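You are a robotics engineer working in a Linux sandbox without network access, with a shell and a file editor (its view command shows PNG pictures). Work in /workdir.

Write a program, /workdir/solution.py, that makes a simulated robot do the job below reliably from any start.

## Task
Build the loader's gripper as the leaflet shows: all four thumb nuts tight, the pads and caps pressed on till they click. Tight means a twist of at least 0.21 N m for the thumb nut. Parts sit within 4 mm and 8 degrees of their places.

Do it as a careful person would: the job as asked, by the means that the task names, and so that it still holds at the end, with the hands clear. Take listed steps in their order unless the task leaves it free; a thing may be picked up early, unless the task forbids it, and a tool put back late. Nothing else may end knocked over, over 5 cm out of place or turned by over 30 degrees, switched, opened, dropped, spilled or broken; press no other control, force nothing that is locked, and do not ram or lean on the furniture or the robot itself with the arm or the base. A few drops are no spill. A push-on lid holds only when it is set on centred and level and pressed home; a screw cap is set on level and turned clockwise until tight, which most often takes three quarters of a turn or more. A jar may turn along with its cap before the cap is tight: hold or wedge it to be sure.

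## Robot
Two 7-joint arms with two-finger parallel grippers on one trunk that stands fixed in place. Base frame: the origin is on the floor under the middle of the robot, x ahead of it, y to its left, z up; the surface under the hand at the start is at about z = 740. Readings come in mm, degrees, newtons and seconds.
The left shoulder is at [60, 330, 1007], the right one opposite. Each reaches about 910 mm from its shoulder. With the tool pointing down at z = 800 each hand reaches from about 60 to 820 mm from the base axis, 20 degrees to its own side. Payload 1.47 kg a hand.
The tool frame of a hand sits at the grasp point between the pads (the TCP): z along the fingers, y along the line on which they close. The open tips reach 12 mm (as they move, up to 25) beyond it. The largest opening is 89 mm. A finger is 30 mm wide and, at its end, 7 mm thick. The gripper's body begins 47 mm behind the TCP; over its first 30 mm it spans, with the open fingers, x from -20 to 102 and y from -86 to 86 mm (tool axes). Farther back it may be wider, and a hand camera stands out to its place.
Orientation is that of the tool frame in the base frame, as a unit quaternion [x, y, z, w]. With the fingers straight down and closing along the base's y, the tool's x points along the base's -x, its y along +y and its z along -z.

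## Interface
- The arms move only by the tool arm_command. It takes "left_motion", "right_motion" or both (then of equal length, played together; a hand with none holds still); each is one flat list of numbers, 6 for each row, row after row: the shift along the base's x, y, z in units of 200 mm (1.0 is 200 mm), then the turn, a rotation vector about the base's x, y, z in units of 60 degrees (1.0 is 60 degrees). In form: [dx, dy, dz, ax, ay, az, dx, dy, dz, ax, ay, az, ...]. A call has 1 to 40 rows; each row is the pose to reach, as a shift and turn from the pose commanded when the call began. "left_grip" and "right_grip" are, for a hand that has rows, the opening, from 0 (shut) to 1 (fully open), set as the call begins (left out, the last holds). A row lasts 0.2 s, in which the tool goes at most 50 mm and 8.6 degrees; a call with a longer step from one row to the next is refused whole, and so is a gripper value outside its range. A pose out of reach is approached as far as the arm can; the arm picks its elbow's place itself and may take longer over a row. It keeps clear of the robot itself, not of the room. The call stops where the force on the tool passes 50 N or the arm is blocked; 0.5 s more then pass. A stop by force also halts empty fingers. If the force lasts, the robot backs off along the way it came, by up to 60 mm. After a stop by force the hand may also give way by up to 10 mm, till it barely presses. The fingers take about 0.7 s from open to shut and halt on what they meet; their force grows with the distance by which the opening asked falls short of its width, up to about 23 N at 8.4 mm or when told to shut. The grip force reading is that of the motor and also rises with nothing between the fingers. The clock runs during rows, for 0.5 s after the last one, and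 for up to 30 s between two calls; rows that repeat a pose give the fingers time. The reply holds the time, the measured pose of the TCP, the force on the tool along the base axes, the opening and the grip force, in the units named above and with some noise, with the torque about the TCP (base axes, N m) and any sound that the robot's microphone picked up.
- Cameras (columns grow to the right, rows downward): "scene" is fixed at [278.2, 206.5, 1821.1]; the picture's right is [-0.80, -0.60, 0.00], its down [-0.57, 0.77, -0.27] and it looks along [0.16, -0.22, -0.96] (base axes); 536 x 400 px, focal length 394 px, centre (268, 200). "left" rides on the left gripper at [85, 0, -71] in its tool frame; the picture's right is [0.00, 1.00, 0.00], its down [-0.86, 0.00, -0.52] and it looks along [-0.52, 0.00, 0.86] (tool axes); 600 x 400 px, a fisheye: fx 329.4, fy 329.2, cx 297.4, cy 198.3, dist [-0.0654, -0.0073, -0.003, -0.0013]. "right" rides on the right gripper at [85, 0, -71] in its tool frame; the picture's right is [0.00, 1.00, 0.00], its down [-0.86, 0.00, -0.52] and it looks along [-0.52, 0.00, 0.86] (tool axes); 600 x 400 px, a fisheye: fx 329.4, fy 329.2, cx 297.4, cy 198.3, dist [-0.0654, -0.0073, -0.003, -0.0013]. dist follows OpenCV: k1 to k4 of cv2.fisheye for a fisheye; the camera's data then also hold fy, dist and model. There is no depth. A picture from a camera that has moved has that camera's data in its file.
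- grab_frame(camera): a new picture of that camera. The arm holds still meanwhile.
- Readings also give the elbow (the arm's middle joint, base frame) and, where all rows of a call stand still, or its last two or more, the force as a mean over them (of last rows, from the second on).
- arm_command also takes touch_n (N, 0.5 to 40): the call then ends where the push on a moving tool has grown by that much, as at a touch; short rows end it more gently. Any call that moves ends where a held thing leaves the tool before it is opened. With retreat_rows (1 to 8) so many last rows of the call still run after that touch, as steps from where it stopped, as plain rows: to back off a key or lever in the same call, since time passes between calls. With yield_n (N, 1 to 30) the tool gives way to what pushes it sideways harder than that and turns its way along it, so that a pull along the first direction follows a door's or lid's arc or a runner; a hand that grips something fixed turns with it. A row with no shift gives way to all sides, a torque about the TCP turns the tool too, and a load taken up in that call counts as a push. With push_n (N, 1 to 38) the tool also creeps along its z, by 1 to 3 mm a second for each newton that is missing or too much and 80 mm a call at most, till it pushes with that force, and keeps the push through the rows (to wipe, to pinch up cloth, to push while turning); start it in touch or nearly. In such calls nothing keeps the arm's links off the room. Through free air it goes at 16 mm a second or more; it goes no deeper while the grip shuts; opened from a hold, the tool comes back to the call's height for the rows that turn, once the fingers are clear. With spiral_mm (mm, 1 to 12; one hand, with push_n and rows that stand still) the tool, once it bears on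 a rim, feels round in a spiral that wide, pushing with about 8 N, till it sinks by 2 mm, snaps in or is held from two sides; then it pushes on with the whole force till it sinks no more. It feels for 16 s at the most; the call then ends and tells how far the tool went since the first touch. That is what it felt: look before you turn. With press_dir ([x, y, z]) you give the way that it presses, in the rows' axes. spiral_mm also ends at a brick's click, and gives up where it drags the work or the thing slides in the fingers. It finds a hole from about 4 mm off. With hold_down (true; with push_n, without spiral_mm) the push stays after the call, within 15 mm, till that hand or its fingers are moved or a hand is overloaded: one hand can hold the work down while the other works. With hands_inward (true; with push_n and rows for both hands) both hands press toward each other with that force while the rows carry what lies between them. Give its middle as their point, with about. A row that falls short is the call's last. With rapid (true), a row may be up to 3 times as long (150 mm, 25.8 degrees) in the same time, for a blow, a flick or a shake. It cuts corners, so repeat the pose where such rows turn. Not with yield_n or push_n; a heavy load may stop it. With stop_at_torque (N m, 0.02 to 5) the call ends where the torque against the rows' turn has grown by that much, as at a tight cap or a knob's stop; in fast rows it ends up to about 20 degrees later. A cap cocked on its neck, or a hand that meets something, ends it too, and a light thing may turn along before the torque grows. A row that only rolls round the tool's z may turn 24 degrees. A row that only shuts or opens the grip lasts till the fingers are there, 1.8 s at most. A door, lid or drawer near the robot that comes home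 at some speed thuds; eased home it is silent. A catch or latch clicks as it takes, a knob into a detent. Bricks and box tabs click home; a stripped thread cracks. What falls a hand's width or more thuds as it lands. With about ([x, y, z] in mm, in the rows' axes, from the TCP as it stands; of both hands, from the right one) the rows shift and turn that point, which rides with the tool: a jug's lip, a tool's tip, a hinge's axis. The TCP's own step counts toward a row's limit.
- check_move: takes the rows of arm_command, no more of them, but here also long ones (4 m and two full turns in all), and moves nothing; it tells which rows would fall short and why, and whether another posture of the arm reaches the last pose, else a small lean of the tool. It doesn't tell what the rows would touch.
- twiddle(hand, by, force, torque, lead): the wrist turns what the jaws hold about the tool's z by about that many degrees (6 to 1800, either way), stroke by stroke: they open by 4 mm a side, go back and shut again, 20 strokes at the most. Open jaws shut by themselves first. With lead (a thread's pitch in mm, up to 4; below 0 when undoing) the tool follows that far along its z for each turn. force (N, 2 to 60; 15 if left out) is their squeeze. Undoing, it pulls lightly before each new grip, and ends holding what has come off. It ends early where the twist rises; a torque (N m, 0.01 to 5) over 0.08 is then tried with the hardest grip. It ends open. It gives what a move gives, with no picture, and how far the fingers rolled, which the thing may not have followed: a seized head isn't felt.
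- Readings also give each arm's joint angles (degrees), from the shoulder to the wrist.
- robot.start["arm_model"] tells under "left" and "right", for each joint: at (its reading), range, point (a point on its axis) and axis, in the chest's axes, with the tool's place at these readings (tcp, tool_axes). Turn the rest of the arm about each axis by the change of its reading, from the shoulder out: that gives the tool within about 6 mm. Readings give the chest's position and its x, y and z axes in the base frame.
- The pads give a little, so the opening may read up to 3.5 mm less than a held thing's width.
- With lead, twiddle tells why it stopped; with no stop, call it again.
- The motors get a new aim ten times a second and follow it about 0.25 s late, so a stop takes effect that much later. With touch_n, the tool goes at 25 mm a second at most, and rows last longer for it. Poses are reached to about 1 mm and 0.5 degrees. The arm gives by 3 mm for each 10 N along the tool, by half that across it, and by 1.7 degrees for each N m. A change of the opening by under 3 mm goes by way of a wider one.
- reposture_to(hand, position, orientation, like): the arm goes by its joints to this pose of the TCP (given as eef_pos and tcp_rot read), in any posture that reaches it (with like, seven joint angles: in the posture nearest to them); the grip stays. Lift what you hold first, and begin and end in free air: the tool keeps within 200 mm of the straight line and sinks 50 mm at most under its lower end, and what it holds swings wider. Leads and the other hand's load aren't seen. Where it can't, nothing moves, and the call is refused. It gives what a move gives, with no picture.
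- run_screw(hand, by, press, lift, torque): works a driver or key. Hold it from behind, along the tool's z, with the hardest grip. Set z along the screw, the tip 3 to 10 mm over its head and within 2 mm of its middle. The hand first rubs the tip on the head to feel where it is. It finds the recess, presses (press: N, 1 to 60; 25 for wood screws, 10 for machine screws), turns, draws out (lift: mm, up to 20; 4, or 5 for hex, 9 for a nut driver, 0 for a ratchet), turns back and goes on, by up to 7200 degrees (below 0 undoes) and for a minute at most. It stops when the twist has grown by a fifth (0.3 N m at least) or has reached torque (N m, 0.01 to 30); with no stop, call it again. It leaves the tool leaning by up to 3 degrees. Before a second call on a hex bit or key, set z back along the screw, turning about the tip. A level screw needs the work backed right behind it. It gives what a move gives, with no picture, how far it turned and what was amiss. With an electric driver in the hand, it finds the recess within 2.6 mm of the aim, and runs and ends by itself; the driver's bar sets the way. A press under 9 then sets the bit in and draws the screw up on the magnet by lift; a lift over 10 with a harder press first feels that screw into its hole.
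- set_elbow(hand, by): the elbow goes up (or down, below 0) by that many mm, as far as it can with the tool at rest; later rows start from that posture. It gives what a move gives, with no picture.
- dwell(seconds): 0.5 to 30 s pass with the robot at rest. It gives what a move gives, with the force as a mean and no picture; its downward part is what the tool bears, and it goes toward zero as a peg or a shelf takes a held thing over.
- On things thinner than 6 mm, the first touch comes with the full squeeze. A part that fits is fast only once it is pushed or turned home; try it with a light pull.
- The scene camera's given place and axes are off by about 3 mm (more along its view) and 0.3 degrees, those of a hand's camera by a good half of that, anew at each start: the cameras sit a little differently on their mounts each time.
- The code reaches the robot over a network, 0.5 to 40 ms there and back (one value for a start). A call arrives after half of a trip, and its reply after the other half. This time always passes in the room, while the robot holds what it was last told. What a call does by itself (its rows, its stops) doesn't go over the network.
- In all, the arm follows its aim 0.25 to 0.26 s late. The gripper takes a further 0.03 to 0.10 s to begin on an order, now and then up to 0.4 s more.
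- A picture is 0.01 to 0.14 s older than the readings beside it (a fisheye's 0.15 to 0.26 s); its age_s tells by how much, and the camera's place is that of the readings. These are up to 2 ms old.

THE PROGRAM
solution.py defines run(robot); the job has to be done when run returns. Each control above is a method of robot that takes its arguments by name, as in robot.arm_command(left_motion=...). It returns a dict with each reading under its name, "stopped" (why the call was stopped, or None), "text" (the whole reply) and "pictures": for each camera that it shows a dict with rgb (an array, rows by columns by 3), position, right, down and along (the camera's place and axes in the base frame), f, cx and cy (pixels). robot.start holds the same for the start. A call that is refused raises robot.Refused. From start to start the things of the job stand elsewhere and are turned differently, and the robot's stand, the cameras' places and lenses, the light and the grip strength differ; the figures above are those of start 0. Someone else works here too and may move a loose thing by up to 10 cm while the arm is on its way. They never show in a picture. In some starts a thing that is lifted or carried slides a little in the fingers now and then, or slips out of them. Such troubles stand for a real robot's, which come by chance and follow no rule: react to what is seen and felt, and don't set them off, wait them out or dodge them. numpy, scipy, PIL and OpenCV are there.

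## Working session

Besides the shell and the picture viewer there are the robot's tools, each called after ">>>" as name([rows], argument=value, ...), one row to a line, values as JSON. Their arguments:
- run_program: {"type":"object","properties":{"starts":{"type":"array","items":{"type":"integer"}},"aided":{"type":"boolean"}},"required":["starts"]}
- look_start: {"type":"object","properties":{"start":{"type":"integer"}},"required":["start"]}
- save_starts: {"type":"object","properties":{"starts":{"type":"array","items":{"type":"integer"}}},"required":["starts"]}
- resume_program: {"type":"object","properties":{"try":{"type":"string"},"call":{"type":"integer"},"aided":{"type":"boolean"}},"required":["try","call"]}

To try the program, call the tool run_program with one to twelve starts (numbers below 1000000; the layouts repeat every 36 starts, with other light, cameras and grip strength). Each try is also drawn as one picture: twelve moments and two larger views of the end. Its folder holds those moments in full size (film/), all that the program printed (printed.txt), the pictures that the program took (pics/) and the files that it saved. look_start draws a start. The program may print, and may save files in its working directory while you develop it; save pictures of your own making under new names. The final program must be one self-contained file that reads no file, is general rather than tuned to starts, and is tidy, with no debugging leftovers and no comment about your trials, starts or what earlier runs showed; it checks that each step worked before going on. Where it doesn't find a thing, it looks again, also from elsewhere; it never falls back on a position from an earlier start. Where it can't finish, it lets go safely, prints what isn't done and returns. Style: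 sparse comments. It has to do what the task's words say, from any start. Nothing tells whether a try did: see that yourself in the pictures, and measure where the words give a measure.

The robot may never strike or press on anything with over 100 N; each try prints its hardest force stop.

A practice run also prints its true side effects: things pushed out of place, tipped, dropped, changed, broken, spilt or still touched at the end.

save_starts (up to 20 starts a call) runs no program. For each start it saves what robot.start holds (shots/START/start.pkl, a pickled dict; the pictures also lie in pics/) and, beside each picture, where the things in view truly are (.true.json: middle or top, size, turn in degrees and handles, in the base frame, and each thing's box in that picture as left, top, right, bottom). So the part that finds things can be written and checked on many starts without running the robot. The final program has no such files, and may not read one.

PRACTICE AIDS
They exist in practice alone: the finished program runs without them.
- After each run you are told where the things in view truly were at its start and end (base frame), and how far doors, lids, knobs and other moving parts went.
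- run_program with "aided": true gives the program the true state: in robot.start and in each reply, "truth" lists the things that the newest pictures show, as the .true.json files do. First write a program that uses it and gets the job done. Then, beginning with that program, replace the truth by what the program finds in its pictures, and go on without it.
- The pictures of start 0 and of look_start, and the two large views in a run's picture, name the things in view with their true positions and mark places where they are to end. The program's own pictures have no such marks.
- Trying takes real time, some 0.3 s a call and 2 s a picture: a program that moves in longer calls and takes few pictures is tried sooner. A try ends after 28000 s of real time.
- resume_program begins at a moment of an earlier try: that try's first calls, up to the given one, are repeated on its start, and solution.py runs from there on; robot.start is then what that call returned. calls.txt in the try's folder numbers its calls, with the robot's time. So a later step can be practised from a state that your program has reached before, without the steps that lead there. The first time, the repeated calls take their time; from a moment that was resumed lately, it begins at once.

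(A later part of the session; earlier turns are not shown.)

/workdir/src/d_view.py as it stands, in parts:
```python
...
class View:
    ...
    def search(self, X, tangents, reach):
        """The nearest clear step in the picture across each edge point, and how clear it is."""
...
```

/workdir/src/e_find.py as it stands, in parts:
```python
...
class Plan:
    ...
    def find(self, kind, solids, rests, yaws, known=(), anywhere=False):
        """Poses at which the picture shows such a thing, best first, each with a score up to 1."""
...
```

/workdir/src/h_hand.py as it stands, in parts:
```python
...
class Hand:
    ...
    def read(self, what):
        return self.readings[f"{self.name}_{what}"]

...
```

```bash
cd /workdir; python3 - <<'E'
import re,glob
rows=[]
for f in sorted(glob.glob('runs/0[12]*/log.txt')):
    L=open(f).read().split('\n')
    for i,l in enumerate(L):
        if ' twid ' in l:
            m=re.search(r'-> \[(.*?)\]',l); p=[float(x) for x in m[1].split(',')]
            r=(p[0]**2+p[1]**2)**.5
            j=re.search(r'j3/7 (\[.*?\])',l)
            # previous call
            k=i-1
            while k>0 and 'j3/7' not in L[k]: k-=1
            pj=re.search(r'j3/7 (\[.*?\])',L[k])
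            side=1 if ' l twid' in l else -1
            rs=((p[0]-60)**2+(p[1]-side*330)**2)**.5
            if rs>690: print(f.split('/')[1], 'l' if side>0 else 'r', p, round(rs), pj and pj[1],'->', j and j[1], l[l.find(j[1])+len(j[1]):][:40] if j else '', re.findall(r"rolled': (\S+), 'strokes': (\d+)",l))
E
```

```text
012_start0 r [615.3, 109.8, 836.4] 708 [0.5, -66.4] -> [-18.3, 158.9]   {'fingers rolled': 1130.0, 'strokes':  [('1130.0', '7')]
012_start0 r [615.1, 109.5, 833.5] 708 [-18.3, 158.9] -> [-15.8, 159.4]   {'fingers rolled': 900.0, 'strokes': 6 [('900.0', '6')]
012_start0 r [614.5, 110.8, 834.2] 708 [-15.8, 159.4] -> [-4.9, 89.0]  the twist at the wrist rose to the torq [('148.0', '3')]
013_start5 r [664.2, 59.5, 837.8] 719 [0.7, -116.7] -> [-17.8, 159.3]   {'fingers rolled': 1180.0, 'strokes':  [('1180.0', '7')]
013_start5 r [664.1, 60.4, 835.0] 719 [-17.8, 159.3] -> [-67.3, 45.7]   {'fingers rolled': 479.0, 'strokes': 9 [('479.0', '9')]
013_start5 r [664.9, 60.6, 833.4] 720 [-67.3, 45.7] -> [-23.2, -126.1]   {'fingers rolled': 329.0, 'strokes': 9 [('329.0', '9')]
013_start5 r [665.5, 60.5, 832.8] 721 [-23.2, -126.1] -> [-8.6, -121.4]  the twist at the wrist rose to the torq [('199.0', '9')]
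013_start6 r [584.3, 159.0, 836.6] 717 [0.6, 58.6] -> [-12.7, 155.9]   {'fingers rolled': 1000.0, 'strokes':  [('1000.0', '7')]
013_start6 r [585.4, 159.2, 834.6] 718 [-12.7, 155.9] -> [1.8, -59.2]   {'fingers rolled': 554.0, 'strokes': 8 [('554.0', '8')]
013_start6 r [585.4, 159.8, 831.8] 718 [1.8, -59.2] -> [-9.9, 42.1]  the twist at the wrist rose to the torq [('631.0', '10')]
013_start6 r [660.9, 24.5, 875.7] 698 [0.9, -118.7] -> [-21.4, 164.1]   {'fingers rolled': 1190.0, 'strokes':  [('1190.0', '7')]
013_start6 r [660.2, 24.7, 873.2] 697 [-21.4, 164.1] -> [-17.8, 155.5]   {'fingers rolled': 890.0, 'strokes': 6 [('890.0', '6')]
013_start6 r [660.7, 24.8, 873.4] 698 [-17.8, 155.5] -> [3.7, 25.9]  the twist at the wrist rose to the torq [('87.0', '3')]
014_start0 r [614.4, 107.7, 833.3] 706 [41.5, -98.8] -> [0.4, 88.3]   {'fingers rolled': 200.0, 'strokes': 2 [('200.0', '2')]
014_start3 r [565.1, 159.6, 838.9] 703 [-15.1, 113.8] -> [-16.2, 133.8]   {'fingers rolled': 200.0, 'strokes': 2 [('200.0', '2')]
014_start7 r [615.4, 110.3, 839.5] 709 [40.2, -85.0] -> [-0.8, 103.1]   {'fingers rolled': 200.0, 'strokes': 2 [('200.0', '2')]
016_start14 l [715.0, 109.9, 836.5] 691 [-0.2, -11.6] -> [19.1, -103.7]   {'fingers rolled': 1000.0, 'strokes':  [('1000.0', '7')]
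016_start14 l [714.4, 110.8, 834.5] 690 [19.1, -103.7] -> [29.5, -160.5]   {'fingers rolled': 960.0, 'strokes': 6 [('960.0', '6')]
016_start14 l [714.8, 109.6, 833.8] 691 [29.5, -160.5] -> [-3.3, 25.7]  the twist at the wrist rose to the torq [('208.0', '4')]
016_start14 r [635.1, 110.0, 836.2] 724 [10.7, -95.1] -> [5.9, 4.4]   {'fingers rolled': 1000.0, 'strokes':  [('1000.0', '7')]
016_start14 r [635.4, 110.7, 832.4] 725 [5.9, 4.4] -> [-6.2, 101.9]   {'fingers rolled': 1000.0, 'strokes':  [('1000.0', '7')]
016_start14 r [634.6, 109.6, 832.1] 723 [-6.2, 101.9] -> [0.4, 53.1]  the twist at the wrist rose to the torq [('166.0', '3')]
016_start14 r [710.4, -25.1, 874.2] 718 [6.8, -63.5] -> [-0.2, 35.6]   {'fingers rolled': 1000.0, 'strokes':  [('1000.0', '7')]
016_start14 r [711.9, -24.7, 871.2] 720 [-0.2, 35.6] -> [-12.0, 133.2]   {'fingers rolled': 1000.0, 'strokes':  [('1000.0', '7')]
016_start14 r [710.6, -25.0, 871.2] 719 [-12.0, 133.2] -> [-3.8, 69.2]  the twist at the wrist rose to the torq [('156.0', '3')]
018_start1 r [615.1, 109.9, 836.4] 708 [16.7, -106.4] -> [-18.1, 162.8]   {'fingers rolled': 1000.0, 'strokes':  [('1000.0', '6')]
018_start1 r [614.4, 110.1, 834.7] 708 [-18.1, 162.8] -> [-15.4, 153.9]   {'fingers rolled': 890.0, 'strokes': 6 [('890.0', '6')]
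018_start1 r [615.1, 109.9, 834.3] 708 [-15.4, 153.9] -> [3.2, 34.4]  the twist at the wrist rose to the torq [('285.0', '4')]
018_start10 r [615.5, 109.9, 836.5] 709 [1.8, -21.1] -> [-4.9, 77.3]   {'fingers rolled': 1000.0, 'strokes':  [('1000.0', '7')]
018_start10 r [614.7, 109.1, 834.8] 707 [-4.9, 77.3] -> [-15.9, 154.2]   {'fingers rolled': 980.0, 'strokes': 6 [('980.0', '6')]
018_start10 r [615.3, 109.6, 834.1] 708 [-15.9, 154.2] -> [6.8, 4.4]  the twist at the wrist rose to the torq [('184.0', '4')]
018_start11 r [615.1, 109.9, 836.1] 708 [13.0, 27.5] -> [-9.3, 121.1]   {'fingers rolled': 1000.0, 'strokes':  [('1000.0', '7')]
018_start11 r [614.1, 109.3, 834.4] 707 [-9.3, 121.1] -> [-16.5, 159.2]   {'fingers rolled': 940.0, 'strokes': 6 [('940.0', '6')]
018_start11 r [614.7, 109.6, 833.9] 708 [-16.5, 159.2] -> [7.2, 10.7]  the twist at the wrist rose to the torq [('248.0', '5')]
018_start14 l [714.9, 110.0, 836.5] 691 [3.0, -55.5] -> [25.7, -146.4]   {'fingers rolled': 1000.0, 'strokes':  [('1000.0', '7')]
018_start14 l [715.5, 109.8, 833.4] 691 [25.7, -146.4] -> [28.9, -156.2]   {'fingers rolled': 910.0, 'strokes': 6 [('910.0', '6')]
018_start14 l [715.1, 110.1, 833.9] 691 [28.9, -156.2] -> [0.1, 9.1]  the twist at the wrist rose to the torq [('41.0', '2')]
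018_start14 r [634.7, 108.3, 837.1] 723 [10.4, -65.1] -> [4.0, 33.4]   {'fingers rolled': 1000.0, 'strokes':  [('1000.0', '7')]
018_start14 r [635.3, 110.6, 835.2] 725 [4.0, 33.4] -> [-10.5, 129.8]   {'fingers rolled': 1000.0, 'strokes':  [('1000.0', '7')]
018_start14 r [633.9, 110.0, 835.3] 723 [-10.5, 129.8] -> [-3.1, 79.6]  the twist at the wrist rose to the torq [('162.0', '3')]
018_start14 r [711.9, -24.7, 875.1] 720 [4.9, -33.7] -> [-2.6, 64.7]   {'fingers rolled': 1000.0, 'strokes':  [('1000.0', '7')]
018_start14 r [709.5, -24.7, 873.1] 718 [-2.6, 64.7] -> [-14.7, 152.6]   {'fingers rolled': 990.0, 'strokes': 7 [('990.0', '7')]
018_start14 r [710.5, -25.8, 873.0] 718 [-14.7, 152.6] -> [-6.4, 95.4]  the twist at the wrist rose to the torq [('135.0', '3')]
018_start18 l [715.3, 109.5, 836.5] 691 [-4.1, 47.0] -> [10.4, -48.1]   {'fingers rolled': 1000.0, 'strokes':  [('1000.0', '7')]
018_start18 l [714.9, 109.8, 832.6] 691 [10.4, -48.1] -> [26.3, -142.2]   {'fingers rolled': 1000.0, 'strokes':  [('1000.0', '7')]
018_start18 l [715.3, 110.6, 831.9] 691 [26.3, -142.2] -> [19.4, -101.7]  the twist at the wrist rose to the torq [('156.0', '3')]
018_start18 r [634.6, 109.8, 838.7] 724 [6.1, 113.9] -> [-11.1, 175.5]   {'fingers rolled': 700.0, 'strokes': 7 [('700.0', '7')]
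018_start18 r [634.4, 110.1, 836.7] 724 [-11.1, 175.5] -> [13.6, -91.1]   {'fingers rolled': 697.0, 'strokes': 7 [('697.0', '7')]
018_start18 r [635.5, 110.5, 835.9] 725 [13.6, -91.1] -> [13.1, -115.9]   {'fingers rolled': 339.0, 'strokes': 1 [('339.0', '10')]
018_start18 r [634.0, 110.9, 834.8] 724 [13.1, -115.9] -> [14.0, -127.4]   {'fingers rolled': 405.0, 'strokes': 1 [('405.0', '10')]
018_start19 r [585.2, 160.1, 836.3] 718 [-1.3, 117.6] -> [1.8, 39.0]   {'fingers rolled': 1000.0, 'strokes':  [('1000.0', '7')]
018_start19 r [583.3, 160.4, 835.4] 717 [1.8, 39.0] -> [-2.0, 55.5]   {'fingers rolled': 937.0, 'strokes': 7 [('937.0', '7')]
018_start19 r [584.6, 160.7, 837.7] 718 [-2.0, 55.5] -> [-1.5, -103.3]  the arm has no room for the strokes {'f [('149.0', '8')]
018_start19 r [661.2, 25.0, 875.7] 698 [10.2, 93.6] -> [-14.6, 156.3]   {'fingers rolled': 970.0, 'strokes': 6 [('970.0', '6')]
018_start19 r [660.4, 24.8, 873.9] 697 [-14.6, 156.3] -> [-16.7, 155.9]   {'fingers rolled': 900.0, 'strokes': 6 [('900.0', '6')]
018_start19 r [661.9, 24.3, 873.4] 698 [-16.7, 155.9] -> [-0.9, 58.4]  the twist at the wrist rose to the torq [('311.0', '4')]
018_start3 r [565.2, 159.7, 836.6] 704 [11.7, -116.6] -> [-17.7, 152.9]   {'fingers rolled': 1000.0, 'strokes':  [('1000.0', '6')]
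018_start3 r [564.3, 159.4, 834.7] 703 [-17.7, 152.9] -> [-3.2, 77.9]   {'fingers rolled': 1000.0, 'strokes':  [('1000.0', '7')]
018_start3 r [565.2, 159.8, 834.3] 704 [-3.2, 77.9] -> [5.5, 26.2]  the twist at the wrist rose to the torq [('163.0', '3')]
018_start5 r [665.5, 59.2, 838.8] 720 [11.7, -54.5] -> [0.6, 40.6]   {'fingers rolled': 1000.0, 'strokes':  [('1000.0', '7')]
018_start5 r [665.3, 60.9, 835.5] 721 [0.6, 40.6] -> [-13.2, 137.1]   {'fingers rolled': 1000.0, 'strokes':  [('1000.0', '7')]
018_start5 r [664.7, 59.1, 834.1] 719 [-13.2, 137.1] -> [-5.9, 86.3]  the twist at the wrist rose to the torq [('155.0', '3')]
018_start6 r [585.6, 160.2, 837.1] 719 [14.6, -88.0] -> [5.7, 10.1]   {'fingers rolled': 1000.0, 'strokes':  [('1000.0', '7')]
018_start6 r [585.6, 160.7, 833.6] 719 [5.7, 10.1] -> [-7.4, 107.1]   {'fingers rolled': 1000.0, 'strokes':  [('1000.0', '7')]
018_start6 r [584.6, 159.5, 833.5] 718 [-7.4, 107.1] -> [0.6, 51.8]  the twist at the wrist rose to the torq [('155.0', '3')]
018_start6 r [661.3, 24.6, 875.1] 698 [6.6, -12.2] -> [-6.4, 84.3]   {'fingers rolled': 1000.0, 'strokes':  [('1000.0', '7')]
018_start6 r [661.4, 24.9, 873.1] 698 [-6.4, 84.3] -> [-17.4, 160.9]   {'fingers rolled': 980.0, 'strokes': 6 [('980.0', '6')]
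018_start6 r [661.3, 24.9, 872.8] 698 [-17.4, 160.9] -> [14.0, -37.2]  the twist at the wrist rose to the torq [('208.0', '4')]
018_start9 r [585.4, 159.5, 836.1] 718 [9.9, 30.9] -> [-6.7, 104.4]   {'fingers rolled': 977.0, 'strokes': 7 [('977.0', '7')]
018_start9 r [584.3, 159.3, 835.3] 717 [-6.7, 104.4] -> [-61.3, 175.6]  the arm has no room for the strokes {'f [('100.0', '5')]
018_start9 r [661.1, 25.0, 875.6] 698 [9.7, -116.5] -> [-20.5, 154.4]   {'fingers rolled': 1000.0, 'strokes':  [('1000.0', '6')]
018_start9 r [661.6, 25.3, 872.3] 699 [-20.5, 154.4] -> [-17.9, 155.6]   {'fingers rolled': 900.0, 'strokes': 6 [('900.0', '6')]
018_start9 r [660.9, 24.7, 872.3] 698 [-17.9, 155.6] -> [11.2, -24.6]  the twist at the wrist rose to the torq [('260.0', '5')]
020_start0 r [615.0, 109.8, 837.5] 708 [9.8, 116.3] -> [-11.9, 149.6]   {'fingers rolled': 940.0, 'strokes': 6 [('940.0', '6')]
020_start0 r [614.9, 111.1, 834.4] 709 [-11.9, 149.6] -> [-15.7, 158.9]   {'fingers rolled': 910.0, 'strokes': 6 [('910.0', '6')]
020_start0 r [615.1, 109.8, 834.2] 708 [-15.7, 158.9] -> [5.1, 25.9]  the twist at the wrist rose to the torq [('311.0', '5')]
020_start11 r [614.9, 109.8, 836.1] 708 [16.5, -106.1] -> [-18.6, 162.7]   {'fingers rolled': 1000.0, 'strokes':  [('1000.0', '6')]
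020_start11 r [615.4, 110.2, 834.0] 709 [-18.6, 162.7] -> [-15.3, 154.5]   {'fingers rolled': 890.0, 'strokes': 6 [('890.0', '6')]
020_start11 r [615.9, 109.9, 832.8] 709 [-15.3, 154.5] -> [2.5, 35.3]  the twist at the wrist rose to the torq [('285.0', '4')]
020_start16 r [564.7, 159.8, 836.8] 703 [16.9, -114.7] -> [-17.7, 153.6]   {'fingers rolled': 1000.0, 'strokes':  [('1000.0', '6')]
020_start16 r [565.9, 160.3, 833.6] 705 [-17.7, 153.6] -> [-3.4, 79.2]   {'fingers rolled': 1000.0, 'strokes':  [('1000.0', '7')]
020_start16 r [564.9, 159.9, 833.5] 704 [-3.4, 79.2] -> [5.3, 26.2]  the twist at the wrist rose to the torq [('162.0', '3')]
020_start18 l [714.4, 109.7, 835.5] 690 [-9.2, 105.1] -> [30.4, -160.7]   {'fingers rolled': 1000.0, 'strokes':  [('1000.0', '6')]
020_start18 l [715.3, 109.8, 833.9] 691 [30.4, -160.7] -> [29.5, -161.6]   {'fingers rolled': 900.0, 'strokes': 6 [('900.0', '6')]
020_start18 l [714.7, 110.2, 833.3] 691 [29.5, -161.6] -> [8.5, -38.9]  the twist at the wrist rose to the torq [('259.0', '4')]
020_start18 r [710.4, -24.9, 874.7] 718 [7.8, -47.7] -> [-1.9, 50.3]   {'fingers rolled': 1000.0, 'strokes':  [('1000.0', '7')]
020_start18 r [711.4, -24.9, 872.7] 719 [-1.9, 50.3] -> [-14.3, 148.1]   {'fingers rolled': 1000.0, 'strokes':  [('1000.0', '7')]
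020_start18 r [710.9, -25.3, 872.4] 719 [-14.3, 148.1] -> [0.5, 36.1]  the twist at the wrist rose to the torq [('141.0', '4')]
020_start19 r [661.2, 25.0, 874.7] 698 [7.9, 107.6] -> [-14.2, 151.2]   {'fingers rolled': 950.0, 'strokes': 6 [('950.0', '6')]
020_start19 r [661.0, 25.2, 871.6] 698 [-14.2, 151.2] -> [-4.1, 74.9]   {'fingers rolled': 1000.0, 'strokes':  [('1000.0', '7')]
020_start19 r [660.7, 25.6, 871.2] 698 [-4.1, 74.9] -> [-3.8, 73.6]  the twist at the wrist rose to the torq [('221.0', '4')]
020_start7 r [615.0, 109.6, 837.7] 708 [14.5, -77.2] -> [5.0, 18.9]   {'fingers rolled': 1000.0, 'strokes':  [('1000.0', '7')]
020_start7 r [614.1, 109.3, 834.7] 707 [5.0, 18.9] -> [-9.4, 114.4]   {'fingers rolled': 1000.0, 'strokes':  [('1000.0', '7')]
020_start7 r [615.1, 109.9, 834.8] 708 [-9.4, 114.4] -> [-3.8, 81.1]  the twist at the wrist rose to the torq [('194.0', '4')]
020_start9 r [660.3, 24.6, 874.7] 697 [8.5, -101.9] -> [5.8, -2.6]   {'fingers rolled': 1000.0, 'strokes':  [('1000.0', '7')]
020_start9 r [661.5, 25.3, 871.6] 699 [5.8, -2.6] -> [-8.1, 93.7]   {'fingers rolled': 1000.0, 'strokes':  [('1000.0', '7')]
020_start9 r [660.7, 24.7, 870.7] 698 [-8.1, 93.7] -> [1.3, 38.4]  the twist at the wrist rose to the torq [('157.0', '3')]
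021_start26 r [660.9, 25.0, 877.2] 698 [9.2, -116.5] -> [-21.1, 153.1]   {'fingers rolled': 1000.0, 'strokes':  [('1000.0', '6')]
021_start26 r [661.1, 26.0, 874.0] 699 [-21.1, 153.1] -> [-18.6, 154.6]   {'fingers rolled': 900.0, 'strokes': 6 [('900.0', '6')]
021_start26 r [661.0, 25.2, 873.5] 698 [-18.6, 154.6] -> [9.8, -17.9]  the twist at the wrist rose to the torq [('285.0', '5')]
021_start28 l [715.1, 109.8, 836.8] 691 [-1.1, -101.5] -> [25.2, -152.9]   {'fingers rolled': 960.0, 'strokes': 6 [('960.0', '6')]
021_start28 l [715.5, 109.5, 834.7] 692 [25.2, -152.9] -> [29.1, -162.5]   {'fingers rolled': 910.0, 'strokes': 6 [('910.0', '6')]
021_start28 l [715.3, 109.4, 834.4] 691 [29.1, -162.5] -> [13.1, -65.5]  the twist at the wrist rose to the torq [('311.0', '4')]
021_start28 r [711.1, -24.1, 878.3] 719 [2.1, 115.6] -> [-13.9, 155.2]   {'fingers rolled': 700.0, 'strokes': 7 [('700.0', '7')]
021_start28 r [710.3, -23.7, 877.8] 719 [-13.9, 155.2] -> [-4.6, 61.2]   {'fingers rolled': 823.0, 'strokes': 6 [('823.0', '6')]
021_start28 r [711.4, -24.8, 877.8] 719 [-4.6, 61.2] -> [57.1, -126.5]   {'fingers rolled': 539.0, 'strokes': 7 [('539.0', '7')]
021_start28 r [711.3, -24.8, 877.0] 719 [57.1, -126.5] -> [45.5, -153.8]  the twist at the wrist rose to the torq [('186.0', '7')]
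021_start31 r [614.9, 110.6, 837.2] 709 [16.1, -1.5] -> [-5.0, 92.3]   {'fingers rolled': 1000.0, 'strokes':  [('1000.0', '7')]
021_start31 r [614.9, 110.1, 834.6] 708 [-5.0, 92.3] -> [-15.5, 159.1]   {'fingers rolled': 970.0, 'strokes': 6 [('970.0', '6')]
021_start31 r [615.3, 110.7, 834.9] 709 [-15.5, 159.1] -> [12.6, -37.4]  the twist at the wrist rose to the torq [('208.0', '4')]
023_start1119 r [564.7, 159.4, 836.1] 703 [11.3, -71.9] -> [4.8, 25.3]   {'fingers rolled': 1000.0, 'strokes':  [('1000.0', '7')]
023_start1119 r [564.4, 158.8, 832.7] 702 [4.8, 25.3] -> [-10.0, 120.2]   {'fingers rolled': 1000.0, 'strokes':  [('1000.0', '7')]
023_start1119 r [564.0, 160.0, 832.5] 703 [-10.0, 120.2] -> [-0.4, 68.0]  the twist at the wrist rose to the torq [('171.0', '3')]
023_start1842 r [661.4, 24.8, 875.3] 698 [5.1, 106.9] -> [-13.9, 151.1]   {'fingers rolled': 950.0, 'strokes': 6 [('950.0', '6')]
023_start1842 r [660.3, 24.4, 873.3] 697 [-13.9, 151.1] -> [-17.5, 160.1]   {'fingers rolled': 910.0, 'strokes': 6 [('910.0', '6')]
023_start1842 r [660.8, 25.1, 872.7] 698 [-17.5, 160.1] -> [-2.7, 68.2]  the twist at the wrist rose to the torq [('311.0', '4')]
023_start2566 r [614.9, 109.6, 837.5] 708 [14.6, -106.8] -> [-18.3, 163.1]   {'fingers rolled': 1000.0, 'strokes':  [('1000.0', '6')]
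023_start2566 r [613.4, 109.8, 835.1] 707 [-18.3, 163.1] -> [-16.1, 153.9]   {'fingers rolled': 890.0, 'strokes': 6 [('890.0', '6')]
023_start2566 r [613.9, 110.0, 835.1] 707 [-16.1, 153.9] -> [2.6, 33.5]  the twist at the wrist rose to the torq [('286.0', '4')]
023_start3295 r [661.1, 24.9, 873.9] 698 [9.8, -41.3] -> [-2.2, 55.4]   {'fingers rolled': 1000.0, 'strokes':  [('1000.0', '7')]
023_start3295 r [660.9, 24.7, 870.6] 698 [-2.2, 55.4] -> [-16.6, 151.5]   {'fingers rolled': 1000.0, 'strokes':  [('1000.0', '7')]
023_start3295 r [661.3, 24.1, 870.2] 698 [-16.6, 151.5] -> [-8.2, 101.5]  the twist at the wrist rose to the torq [('141.0', '3')]
023_start397 r [615.2, 109.8, 836.7] 708 [15.5, -31.9] -> [-1.3, 63.0]   {'fingers rolled': 1000.0, 'strokes':  [('1000.0', '7')]
023_start397 r [614.9, 109.7, 834.1] 708 [-1.3, 63.0] -> [-15.9, 159.6]   {'fingers rolled': 1000.0, 'strokes':  [('1000.0', '7')]
023_start397 r [615.5, 110.0, 833.5] 709 [-15.9, 159.6] -> [-6.8, 102.3]  the twist at the wrist rose to the torq [('135.0', '4')]
023_start4365 r [661.7, 24.8, 874.0] 699 [8.6, -26.8] -> [-4.3, 69.6]   {'fingers rolled': 1000.0, 'strokes':  [('1000.0', '7')]
023_start4365 r [661.7, 24.5, 872.0] 698 [-4.3, 69.6] -> [-17.4, 155.3]   {'fingers rolled': 990.0, 'strokes': 7 [('990.0', '7')]
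023_start4365 r [660.9, 24.9, 871.5] 698 [-17.4, 155.3] -> [7.7, -1.5]  the twist at the wrist rose to the torq [('183.0', '4')]
027_start2930 l [715.6, 109.8, 837.0] 692 [1.2, -116.0] -> [25.2, -157.6]   {'fingers rolled': 950.0, 'strokes': 6 [('950.0', '6')]
027_start2930 l [715.7, 111.1, 834.7] 691 [25.2, -157.6] -> [28.7, -157.2]   {'fingers rolled': 900.0, 'strokes': 6 [('900.0', '6')]
027_start2930 l [715.0, 110.8, 834.1] 691 [28.7, -157.2] -> [18.7, -97.6]  the twist at the wrist rose to the torq [('311.0', '5')]
027_start5001 r [660.9, 25.0, 874.2] 698 [9.5, 33.5] -> [-11.7, 125.9]   {'fingers rolled': 1000.0, 'strokes':  [('1000.0', '7')]
027_start5001 r [660.5, 24.2, 871.6] 697 [-11.7, 125.9] -> [-17.6, 154.1]   {'fingers rolled': 930.0, 'strokes': 6 [('930.0', '6')]
027_start5001 r [660.9, 24.8, 871.2] 698 [-17.6, 154.1] -> [7.5, 4.3]  the twist at the wrist rose to the torq [('234.0', '4')]
027_start5011 r [615.2, 109.9, 836.9] 708 [15.3, 103.3] -> [-12.1, 154.4]   {'fingers rolled': 960.0, 'strokes': 6 [('960.0', '6')]
027_start5011 r [615.0, 110.0, 834.9] 708 [-12.1, 154.4] -> [-15.0, 154.1]   {'fingers rolled': 900.0, 'strokes': 6 [('900.0', '6')]
027_start5011 r [615.4, 109.7, 833.8] 708 [-15.0, 154.1] -> [-1.3, 64.8]  the twist at the wrist rose to the torq [('311.0', '4')]
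027_start5018 l [715.0, 109.7, 837.6] 691 [0.5, -116.1] -> [25.1, -157.3]   {'head pan, tilt': [-0.9, 49.5], 'fing [('950.0', '6')]
027_start5018 l [714.1, 109.4, 835.2] 690 [25.1, -157.3] -> [15.1, -81.0]   {'head pan, tilt': [-0.9, 49.5], 'fing [('1000.0', '7')]
027_start5018 l [714.7, 108.9, 834.1] 691 [15.1, -81.0] -> [15.3, -79.9]  the twist at the wrist rose to the torq [('213.0', '3')]
029_start5001 r [661.3, 25.2, 875.8] 698 [12.4, -85.8] -> [4.2, 12.8]   {'fingers rolled': 1000.0, 'strokes':  [('1000.0', '7')]
029_start5001 r [662.0, 25.7, 872.2] 699 [4.2, 12.8] -> [-10.3, 109.3]   {'fingers rolled': 1000.0, 'strokes':  [('1000.0', '7')]
029_start5001 r [661.6, 24.3, 871.7] 698 [-10.3, 109.3] -> [-2.2, 61.2]  the twist at the wrist rose to the torq [('181.0', '3')]
029_start9014 l [715.5, 109.8, 836.3] 691 [-2.6, 2.6] -> [17.2, -90.5]   {'fingers rolled': 1000.0, 'strokes':  [('1000.0', '7')]
029_start9014 l [715.8, 110.1, 834.1] 692 [17.2, -90.5] -> [28.4, -157.1]   {'fingers rolled': 970.0, 'strokes': 6 [('970.0', '6')]
029_start9014 l [714.6, 109.7, 833.5] 691 [28.4, -157.1] -> [-5.3, 39.2]  the twist at the wrist rose to the torq [('208.0', '4')]
029_start9014 r [710.7, -25.1, 878.1] 719 [2.7, 115.4] -> [-11.6, 152.7]   {'fingers rolled': 940.0, 'strokes': 6 [('940.0', '6')]
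029_start9014 r [710.4, -24.6, 876.5] 719 [-11.6, 152.7] -> [-12.7, 153.4]   {'fingers rolled': 900.0, 'strokes': 6 [('900.0', '6')]
029_start9014 r [709.4, -24.3, 875.6] 718 [-12.7, 153.4] -> [-3.3, 74.7]  the twist at the wrist rose to the torq [('311.0', '4')]
029_start9018 l [715.2, 109.8, 836.8] 691 [-9.1, 105.4] -> [31.1, -160.5]   {'fingers rolled': 1000.0, 'strokes':  [('1000.0', '6')]
029_start9018 l [715.1, 109.7, 834.9] 691 [31.1, -160.5] -> [29.5, -161.1]   {'fingers rolled': 900.0, 'strokes': 6 [('900.0', '6')]
029_start9018 l [714.8, 110.4, 834.8] 691 [29.5, -161.1] -> [7.2, -32.4]  the twist at the wrist rose to the torq [('260.0', '4')]
029_start9018 r [712.3, -24.9, 876.4] 720 [6.6, 57.2] -> [-0.6, 35.9]   {'stops so far': 1, 'fingers rolled':  [('887.0', '7')]
029_start9018 r [711.0, -25.1, 875.9] 719 [-0.6, 35.9] -> [32.0, -128.1]   {'stops so far': 1, 'fingers rolled':  [('335.0', '9')]
029_start9018 r [711.3, -24.8, 877.2] 719 [32.0, -128.1] -> [38.2, -134.8]  the arm has no room for the strokes {'s [('225.0', '8')]
029_start9019 r [661.1, 25.0, 876.5] 698 [10.3, 108.9] -> [-13.5, 150.5]   {'fingers rolled': 950.0, 'strokes': 6 [('950.0', '6')]
029_start9019 r [660.7, 24.5, 874.0] 698 [-13.5, 150.5] -> [-17.6, 159.2]   {'fingers rolled': 910.0, 'strokes': 6 [('910.0', '6')]
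029_start9019 r [661.3, 24.7, 872.4] 698 [-17.6, 159.2] -> [-4.2, 75.2]  the twist at the wrist rose to the torq [('311.0', '4')]
029_start9028 l [715.1, 109.5, 835.8] 691 [-1.7, 47.9] -> [10.6, -47.4]   {'fingers rolled': 1000.0, 'strokes':  [('1000.0', '7')]
029_start9028 l [715.2, 109.8, 832.9] 691 [10.6, -47.4] -> [26.5, -142.8]   {'fingers rolled': 1000.0, 'strokes':  [('1000.0', '7')]
029_start9028 l [714.8, 109.5, 832.6] 691 [26.5, -142.8] -> [19.3, -101.0]  the twist at the wrist rose to the torq [('156.0', '3')]
029_start9028 r [710.2, -25.5, 877.8] 718 [2.6, 115.8] -> [-14.5, 152.2]   {'fingers rolled': 700.0, 'strokes': 7 [('700.0', '7')]
029_start9028 r [711.2, -25.0, 874.4] 719 [-14.5, 152.2] -> [-13.9, 152.8]   {'fingers rolled': 900.0, 'strokes': 6 [('900.0', '6')]
029_start9028 r [711.0, -25.0, 872.3] 719 [-13.9, 152.8] -> [10.1, -29.2]  the twist at the wrist rose to the torq [('569.0', '6')]
029_start9050 l [715.2, 109.7, 838.9] 691 [1.4, -116.0] -> [5.4, -34.6]   {'fingers rolled': 1000.0, 'strokes':  [('1000.0', '7')]
029_start9050 l [714.6, 110.1, 835.9] 691 [5.4, -34.6] -> [24.7, -128.6]   {'fingers rolled': 1000.0, 'strokes':  [('1000.0', '7')]
029_start9050 l [714.7, 109.8, 836.2] 691 [24.7, -128.6] -> [15.6, -77.6]  the twist at the wrist rose to the torq [('161.0', '3')]
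029_start9050 r [711.2, -23.9, 876.4] 720 [4.7, 41.5] -> [-11.0, 138.1]   {'fingers rolled': 1000.0, 'strokes':  [('1000.0', '7')]
029_start9050 r [710.6, -25.7, 874.1] 718 [-11.0, 138.1] -> [-13.5, 157.7]   {'fingers rolled': 920.0, 'strokes': 6 [('920.0', '6')]
029_start9050 r [710.9, -25.1, 873.3] 719 [-13.5, 157.7] -> [6.0, 6.1]  the twist at the wrist rose to the torq [('260.0', '4')]
```

```bash
cd /workdir; sed -n 707,745p runs/029_start9018/log.txt | cut -c1-330; cat src/c_models.py | sed -n 1,89p
```

```text
  #511 look right [635.63, 18.53, 905.18]
  #512 t=1358.5 r repo {} -> [713.9, 18.9, 904.3] F [-1.2, 0.4, -0.6] M [0.0, 0.0, -0.01] w 88.7 j3/7 [-1.6, -19.1]  {'stops so far': 1}
  #513 look right [713.38, 18.75, 904.13]
  #514 t=1361.5 r repo {} -> [713.8, -58.4, 905.0] F [0.1, -0.3, -0.6] M [-0.02, 0.04, 0.04] w 88.7 j3/7 [-0.4, 73.0]  {'stops so far': 1}
  #515 look right [713.73, -58.85, 904.66]
  #516 t=1364.6 r repo {} -> [635.6, -59.6, 905.0] F [1.0, 0.4, -0.2] M [0.01, 0.02, 0.03] w 88.7 j3/7 [-1.5, 161.6]  {'stops so far': 1}
  #517 look right [635.47, -59.73, 904.86]
lever [0.15, 36.25] -4.83 0.87
lever [-0.73, -36.04] 4.96 0.85
suspect [811.12, 37.64, 740.0]
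  #518 t=1371.8 r repo {} -> [299.3, -330.1, 1060.1] F [0.7, 0.4, 0.0] M [-0.01, 0.0, -0.03] w 88.7 j3/7 [0.1, 0.2]  {'stops so far': 1}
  #519 t=1375.7 l repo {} -> [811.4, 37.7, 847.7] F [0.5, -0.6, -0.5] M [0.0, 0.0, -0.01] w 88.7 j3/7 [-3.2, 118.9]  {'stops so far': 1}
  #520 look left [811.66, 38.39, 847.31]
  #521 t=1379.3 l repo {} -> [811.0, 38.5, 833.6] F [0.0, 0.4, -0.5] M [0.03, -0.02, 0.02] w 88.7 j3/7 [4.5, 1.7]  {'stops so far': 1}
  #522 look left [811.11, 38.83, 833.74]
  #523 t=1383.0 l repo {} -> [811.1, 38.2, 838.8] F [-0.3, 0.7, -0.3] M [0.01, 0.0, -0.02] w 88.7 j3/7 [4.5, -118.6]  {'stops so far': 1}
  #524 look left [811.46, 38.76, 839.91]
suspect [810.33, -100.38, 740.0]
  #525 t=1388.0 l repo {} -> [299.8, 330.5, 1059.6] F [0.1, 0.0, -0.3] M [0.0, 0.02, -0.01] w 88.7 j3/7 [0.1, -0.4]  {'stops so far': 1}
  #526 t=1391.2 r repo {} -> [810.8, -100.2, 834.5] F [-0.6, 0.4, -0.1] M [-0.04, -0.02, -0.03] w 88.7 j3/7 [-3.9, 119.2]  {'stops so far': 1}
  #527 look right [810.25, -100.8, 833.91]
  #528 t=1394.8 r repo {} -> [809.7, -100.2, 833.6] F [-0.1, -1.0, -0.6] M [-0.03, -0.02, 0.01] w 88.7 j3/7 [0.9, 0.6]  {'stops so far': 1}
  #529 look right [809.7, -100.16, 833.39]
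  #530 t=1398.5 r repo {} -> [810.2, -101.1, 833.3] F [-0.4, 0.1, 0.5] M [0.01, 0.0, -0.01] w 88.7 j3/7 [1.9, -119.6]  {'stops so far': 1}
  #531 look right [809.87, -100.71, 833.99]
suspect [700.69, -38.3, 822.0]
  #532 t=1401.5 r repo {} -> [700.8, -37.8, 917.4] F [-0.9, 0.1, 0.3] M [0.02, -0.01, 0.0] w 88.7 j3/7 [3.8, -119.1]  {'stops so far': 1}
  #533 look right [699.91, -38.75, 915.84]
  #534 t=1405.2 r repo {} -> [700.6, -38.6, 915.5] F [0.0, -0.4, -0.1] M [-0.01, 0.02, -0.03] w 88.7 j3/7 [-3.6, -0.8]  {'stops so far': 1}
  #535 look right [700.28, -38.88, 915.5]
  #536 t=1408.8 r repo {} -> [700.8, -38.1, 916.3] F [-0.1, 0.6, 0.4] M [-0.02, 0.03, 0.01] w 88.7 j3/7 [-6.0, 118.5]  {'stops so far': 1}
  #537 look right [700.33, -38.48, 915.69]
likely thumb nut 0.74
pose thumb nut [710.66, -25.35, 842.5] 0.09 0.84 651 [(0, 252), (0, 251), (0, 249), (166, -234), (165, -235), (169, -274)]
choose thumb nut [710.89, -25.01, 824.8] right False 3.95 44 tilt 8.0
  #538 t=1418.4 r arm_ {'right_grip': 0.49, 'right_motion': ([0.0, 0.0, 0.0, 0.0, 0.0, 0.0], 1)} -> [700.7, -38.2, 915.8] F [-0.3, 0.1, 0.1] M [0.02, 0.02, -0.01] w 44.0 j3/7 [-6.0, 118.5]  {'stops so far': 1}
  #539 t=1421.2 r repo {} -> [710.4, -24.6, 934.4] F [-0.2, 0.1, 0.7] M [-0.01, -0.01, 0.05] w 44.0 j3/7 [1.1, 11.2]  {'stops so far': 1}
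  #540 look right [709.87, -25.06, 934.36]
pre thumb nut [711.14, -25.48, 824.8] [0.25, -0.47, 0.0] -90.05


# ---------------------------------------------------------------- the kit (mm, each in its own frame, foot at z = 0)

SIDES = (1, -1)
PLATE = 32.0
STUD_X, STUD_Y, STUD_TOP = -135.0, 40.0, 54.0
POST_Y, POST_TOP = 36.0, 93.0
DOWEL_X, DOWEL_Y, DOWEL_TOP = 74.0, 12.0, 39.0
LINK, PAD_X = 44.4, 150.0

FIXTURE = [
    block(-195, 185, -70, 70, 0, 7),
    block(-179, 87, -55, 55, 22, PLATE),
    block(140, 162, -39.5, 39.5, 7, 40.5),
    rod(0, 0, 33, -192, -180, frame=along_x(43)),
    *(rod(0, s * POST_Y, 4, PLATE, POST_TOP) for s in SIDES),
    *(rod(STUD_X, s * STUD_Y, 4, PLATE, STUD_TOP) for s in SIDES),
    *(rod(DOWEL_X, s * DOWEL_Y, 2.8, PLATE, DOWEL_TOP) for s in SIDES),
    *(rod(x, s * 60.5, 5, 7, 11) for x in (-185.5, 175.5) for s in SIDES),
]

# each part's first solid is the body that the fingers take
SHAPES = {
    "slide rail": [block(-45, 45, -9, 9, 0, 10, 3, holes=[(s * DOWEL_Y, 0, 3.6) for s in SIDES])],
    "air cylinder": [
        block(-33.7, 33.7, -17.6, 17.6, 0, 31.8),
        block(-13, 13, -52, 52, 0, 12, 5, holes=[(0, s * STUD_Y, 4.6) for s in SIDES]),
        rod(0, 0, 5, 34, 58, frame=along_x(16)),
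        block(58, 75.6, -21.8, 21.8, 6, 22.3),
        *(rod(s * 22, 0, 3.9, 32, 41.2) for s in SIDES),
        *(rod(67, s * 13, 4, 22, 37.5) for s in SIDES),
    ],
    "thumb nut": [rod(0, 0, 14, 22.8, 35.4), rod(0, 0, 7.5, 0, 22.8, socket=4.3)],
    "flanged bush": [rod(0, 0, 10.55, 0, 10.1), rod(0, 0, 6.8, 10.1, 22, 4.6)],
    "finger lever": [
        Solid([(-43, -6), (-37, -12), (20, -12), (156.5, -8.8), (162, -3.3), (162, 3.3), (156.5, 8.8),
               (20, 12), (-37, 12), (-43, 6)], 0, 12, [(0, 0, 7.6)]),
        rod(-32, 0, 4, 12, 29.4),
        rod(PAD_X, 0, 4, 12, 23.5),
    ],
    "toggle link": [block(-31.1, 31.1, -9, 9, 0, 12, 5, holes=[(s * LINK / 2, 0, 4.6) for s in SIDES])],
    "spacer sleeve": [rod(0, 0, 9.45, 0, 18, 4.9)],
    "cover plate": [block(-28, 28, -52, 52, 0, 10, 8, holes=[(14, s * POST_Y, 4.6) for s in SIDES])],
    "port cap": [rod(0, 0, 7.85, 0, 16.7, socket=4.3), rod(0, 0, 6.5, 16.7, 25.1)],
    "jaw pad": [rod(0, 0, 11.45, 0, 22, socket=4.3)],
}

# period: the turn that maps it onto itself (0: round); reversible: either face may be up;
# steady: the tilt from which it still settles upright; width: between the jaws;
# tips: the fingers' height above its foot; grips: (x, y, yaw)
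Kind = namedtuple("Kind", "count period reversible steady width tips grips")
ROUND = [(0, 0, yaw) for yaw in range(0, 360, 15)]
KIT = {
    "cover plate": Kind(1, 360, True, 60, 56, 1.8, [(0, y, yaw) for y in (0, -20, 20) for yaw in (90, 270)]),
    "jaw pad": Kind(2, 0, False, 30, 24, 5, ROUND),
    "port cap": Kind(2, 0, False, 20, 16, 4, ROUND),
    "toggle link": Kind(2, 180, True, 35, 18, 1.8, [(x, 0, yaw) for x in (0, -10, 10) for yaw in (0, 180)]),
    "spacer sleeve": Kind(2, 0, True, 30, 20, 3, ROUND),
    "flanged bush": Kind(2, 0, False, 35, 22, 1.8, ROUND),
    "finger lever": Kind(2, 360, False, 50, 23.5, 1.8, [(x, 0, yaw) for x in (45, 30, 65, 85) for yaw in (0, 180)]),
    "air cylinder": Kind(1, 360, False, 40, 36, 14, [(x, 0, yaw) for x in (10, -5) for yaw in (0, 180)]),
    "slide rail": Kind(1, 180, True, 50, 18, 1.8, [(x, 0, yaw) for x in (0, -20, 20) for yaw in (0, 180)]),
    "thumb nut": Kind(4, 0, False, 8, 28, 23, ROUND),
}

LEAFLET = [Solid([(0, 0), (200, 0), (152, 253)], -215, 215, frame=pose([0, 0, 0], turn([90, 0, 0])))]
LEFT_WALL, RIGHT_WALL = -560.0, 572.0
WALLS = [block(-900, LEFT_WALL, -900, 900, -100, 900), block(RIGHT_WALL, 900, -900, 900, -100, 900)]
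TABLE_TOP = block(-565, 545, -260, 460, -900, 900)


def tip_reach(opening):
    return float(np.sqrt(55.0 ** 2 - ((opening - 18) / 2) ** 2)) - 29.7


def hand_solids(opening):
    tip, half = tip_reach(opening), opening / 2
    knuckle = 54 + 0.38 * opening
    solids = [block(-22, 33, -53, 53, -77, -47), block(-40, 40, -52, 52, -200, -77), block(-58, -40, -20, 20, -120, -79),
              block(-15, 15, -knuckle, knuckle, -75, tip - 62)]
    for depth0, depth1, wide, thick in ((0, 16, 15, 7.5), (16, 37, 15, 13), (37, 50, 17, 24), (50, 75, 19, 37)):
        for y0, y1 in ((half, half + thick), (-half - thick, -half)):
            solids.append(block(-wide, wide, y0, y1, tip - depth1, tip - depth0))
    return solids


CAMERA_BODY = block(20, 104, -22, 22, -130, -56)
CAMERA = pose([85, 0, -71.2], turn([0, 0, 90]) @ turn([-31.14, 0, 0]))
```

```bash
cd /workdir; cat src/f_bench.py
```

```text
# ---------------------------------------------------------------- what is where on the bench

class Trouble(Exception):
    """A step didn't work out; it may be tried afresh."""


class Refusal(Trouble):
    """The robot wouldn't take a call."""


class NoWay(Trouble):
    """The arm can't get there without touching something."""


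class Dropped(Trouble):
    """The held part has left the fingers."""


class Missing(Trouble):
    """A search of the whole bench hasn't turned the part up."""


class Unseen(Trouble):
    """A part felt right, but the pictures don't show it in its seat."""


class Part:
    """`seen_from`: the distance of the picture that gave its pose; `doubt`: how far it may stick out of its hold."""

    def __init__(self, kind, T, seen_from=np.inf):
        self.kind, self.T, self.seen_from, self.doubt = kind, T, seen_from, 0.0
        self.solids, self.kit = SHAPES[kind], KIT[kind]

    def thing(self):
        return self.solids, self.T

    def centre(self):
        return apply(self.T, middle(self.solids))

    def clearance(self, things):
        return gap(apply(self.T, skin(self.solids)), things)

    def overlaps(self, other):
        return apart(self.centre(), other.centre()) < 12 or self.clearance([other.thing()]) < -2

    def play(self, shift, spin, rise=0.0):
        return shift, shift, rise, 0, 0, spin * bool(self.kit.period or 20 < tilt_of(self.T) < 160)


def flipped(solids, T, way=(180, 0, 0)):
    """The pose turned over about the middle of the part's body."""
    centre = middle(solids if solids[0].round_as else solids[:1])
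    return T @ pose(centre, turn(way)) @ pose(-centre)


class Bench:
    def __init__(self, views):
        self.loose, self.fitted, self.pictures, self.misleading, self.last_seen = [], [], [], [], None
        plans = [Plan(v, v.table, (150, -700), (1350, 700), 3.0) for v in views]
        hits = [T for p in plans for _, T in p.find("fixture", FIXTURE, [np.eye(4)], [range(-105, -70, 5)], anywhere=True)[:1]]
        hit = best_fit(views, FIXTURE, hits, ON_TABLE) if hits else None
        if not hit or hit.support < 0.35:
            raise Missing("the fixture isn't in sight")
        self.base = hit.T
        self.find_leaflet(views)

    def find_leaflet(self, views):
        plans = [Plan(v, v.table, (150, -700), (1350, 700), 4.0) for v in views]
        bare = np.float32(np.any([p.masks["table"] for p in plans], axis=0))
        foot, play = [block(0, 100, -215, 215, 0, 0.1)], np.array([28, 70])
        _, self.leaflet = max((plans[0].slide(foot, self.base @ flat(0, 230, 0, yaw), 1 - bare, bare, play)
                               for yaw in range(66, 115, 2)), key=lambda hit: hit[0])

    def built(self, without=None):
        return [(FIXTURE, self.base)] + [p.thing() for p in self.fitted if p is not without]

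    def things(self, without=None):
        return self.built(without) + [(LEAFLET, self.leaflet)] + [p.thing() for p in self.loose if p is not without]

    def upright(self):
        return [(LEAFLET, self.leaflet), (WALLS, self.base)]

    def obstacles(self, without=None):
        return self.things(without) + [(WALLS, self.base)]

    def on_table(self, p, margin=0.0):
        return TABLE_TOP.distance(apply(inverse(self.base), p)) < -margin

    def in_sight(self, view, part):
        """The share of the part that this picture can show."""
        X = apply(part.T, np.vstack([s.points[::2] for s in part.solids]))
        ok = view.inside(view.project(X), 8) & ~view.hidden(X, view.covers, 1.0)
        return float((ok & ~view.hidden(X, self.things(part), -0.5)).mean())

    def confirm(self, plan, part):
        """Refit a loose part in this picture; False if it isn't there."""
        view, others = plan.view, self.things(part)
        far = np.linalg.norm(part.centre() - view.eye)
        reaches = (10, 6, 3, 2, 1.5) if far < 0.7 * part.seen_from else (4, 2, 1.5)
        T, support, _ = fit([view], part.solids, part.T, part.play(5, 5), others, reaches)
        if support < 0.5 or plan.share(part.kind, part.solids, T, others) < 0.4:
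            return False
        if far < 1.3 * part.seen_from:
            part.T, part.seen_from = T, far
        return True

    def study(self, view, centre, radius, step):
        """Bring the list of loose parts up to date around a point; gives those that the picture shows."""
        plan = Plan(view, view.table, centre[:2] - radius, centre[:2] + radius, step)
        shown = []
        for part in [p for p in self.loose if np.abs(p.centre() - centre)[:2].max() < radius - 40]:
            sight = self.in_sight(view, part)
            if sight > 0.45 and self.confirm(plan, part):
                shown.append(part)
            elif sight > 0.8 and np.linalg.norm(part.centre() - view.eye) < max(1.5 * part.seen_from, 350):
                note('gone', part.kind, part.T[:3, 3])  #DEV
                self.lose(part)
        for kind, kit in KIT.items():
            if sum(p.kind == kind for p in self.fitted) == kit.count:
                continue
            yaws = np.arange(0, kit.period, 5 if kind == "finger lever" else 10) if kit.period else [0]
            for score, T in plan.find(kind, SHAPES[kind], [np.eye(4)], [yaws], self.things()):
                part = Part(kind, T, np.linalg.norm(T[:3, 3] - view.eye))
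                twins = [T, T @ flat(0, 0, 0, 180)] if kind == "cover plate" else [T]
                part.T, support, _ = best_fit([view], part.solids, twins, part.play(20, 20), self.things(), (8, 5, 3, 2, 1.5))
                rivals = [p for p in self.loose if part.overlaps(p)]
                if any(p in shown or p.seen_from < part.seen_from for p in rivals):
                    continue
                needed = 0.8 if any(apart(part.centre(), p) < 12 for p in self.misleading) else max(0.6, 1.25 - score)
                if score > 0.4 and support > needed and self.in_sight(view, part) > 0.6 and self.on_table(part.centre(), 10):
                    note('new', kind, part.T[:3, 3], heading(part.T[:, 0]), score, support, len(rivals))  #DEV
                    self.loose = [p for p in self.loose if p not in rivals] + [part]
                    shown.append(part)
        return shown

    def lose(self, part):
        self.loose, self.fitted = ([p for p in parts if p is not part] for parts in (self.loose, self.fitted))
        self.last_seen = part.centre()

    def distrust(self, part):
        self.lose(part)
        self.misleading.append(part.centre())

    def turned_over(self, view, part):
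        """Whether a round part that was taken to be upright stands on its head."""
        if part.kit.period or part.kit.reversible or tilt_of(part.T) > 1:
            return False
        hits = [fit([view], part.solids, T, part.play(2, 0), self.things(part)) for T in (part.T, flipped(part.solids, part.T))]
        note('over', part.kind, [round(merit(h)) for h in hits])  #DEV
        return merit(hits[1]) > merit(hits[0]) + 3

    def seated(self, views, part):
        """Whether the pictures show a part at its pose, which is brought up to date."""
        hit = max((fit(views, part.solids, raised(part.T, h), part.play(0.7, 2, 1), self.things(part)) for h in (0, 3, 6)), key=merit)
        shift = hit.T[:3, 3] - part.T[:3, 3]
        note('seated', part.kind, shift, (inverse(self.base) @ hit.T)[:2, 3], heading((inverse(self.base) @ hit.T)[:, 0]), hit.support, hit.count)  #DEV
        if hit.support < 0.5 or abs(shift[2]) > 2 or np.hypot(*shift[:2]) > 2.5:
            return False
        part.T = raised(hit.T, -shift[2])
        return True

    def levers(self):
        return [p for p in self.fitted if p.kind == "finger lever"]

    def refit_lever(self, views, lever, within):
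        """Find a fitted lever's swing, up to so many degrees from what it was; False if the pictures don't show it."""
        hit = max((fit(views, lever.solids, lever.T @ flat(0, 0, 0, angle), (0.3, 0.3, 0, 0, 0, 2), self.things(lever),
                       (4, 2, 1.5), pivot=lever.T[:3, 3]) for angle in range(-within, within + 1, 2)), key=merit)
        note('lever', (inverse(self.base) @ hit.T)[:2, 3], heading((inverse(self.base) @ hit.T)[:, 0]), hit.support)  #DEV
        if hit.support > 0.45:
            lever.T = hit.T
        return hit.support > 0.45

    def missing(self):
        return [kind for kind, kit in KIT.items() if sum(p.kind == kind for p in self.loose + self.fitted) < kit.count]


def calibrate(views, base):
    """Fit the fixture's pose and both hand cameras' errors together; also gives the share of its edges that is found."""
    guesses = [shifted(base, [x, y, 0]) for x, y in product(range(-16, 17, 8), repeat=2)]
    base, names = best_fit(views[::2], FIXTURE, guesses, ON_TABLE, (), (9, 5, 3)).T, sorted({v.name for v in views})
    prior = np.array([5, 5, 2] + [1.8, 1.8, 1.8, 0.2, 0.2, 0.2] * len(names))
    scatter = [4, 4, 0.2] + [3, 3, 3, 0, 0, 0] * len(names)

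    def place(x):
        for view in views:
            view.correct(x[3 + 6 * names.index(view.name):][:6])
        return moved(base, np.r_[x[:2], 0, 0, 0, x[2]], base[:3, 3])

    def settle(x):
        for reach in (14, 9, 6, 6, 4, 4, 2.5, 1.5, 1.5):
            T, seen = place(x), []
            for view in views:
                P, t = view.edges(FIXTURE, T)
                if len(P) > 3:
                    seen.append((view, P, *view.search(apply(T, P), t @ T[:3, :3].T, reach)))

            def residuals(y):
                M = place(y)
                return np.concatenate([((v.project(apply(M, P)) - q) * n).sum(1) for v, P, q, n, _ in seen])

            x, _, _ = solve(residuals, np.concatenate([s[-1] for s in seen]) * 0.3, x, prior, reach / 3)
        T = place(x)
        return min(fit([v for v in views if v.name == name], FIXTURE, T, ON_TABLE, (), (1.5,)).support for name in names), x

    random, (support, x) = np.random.default_rng(0), settle(0 * prior)
    for _ in range(25):
        if support < 0.62:
            note('recalibrate', support)  #DEV
            support, x = max((support, x), settle(random.normal(0, scatter)), key=lambda hit: hit[0])
    note('calibrated', x, support)  #DEV
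    return place(x), {name: x[3 + 6 * i:][:6] for i, name in enumerate(names)}, support
```

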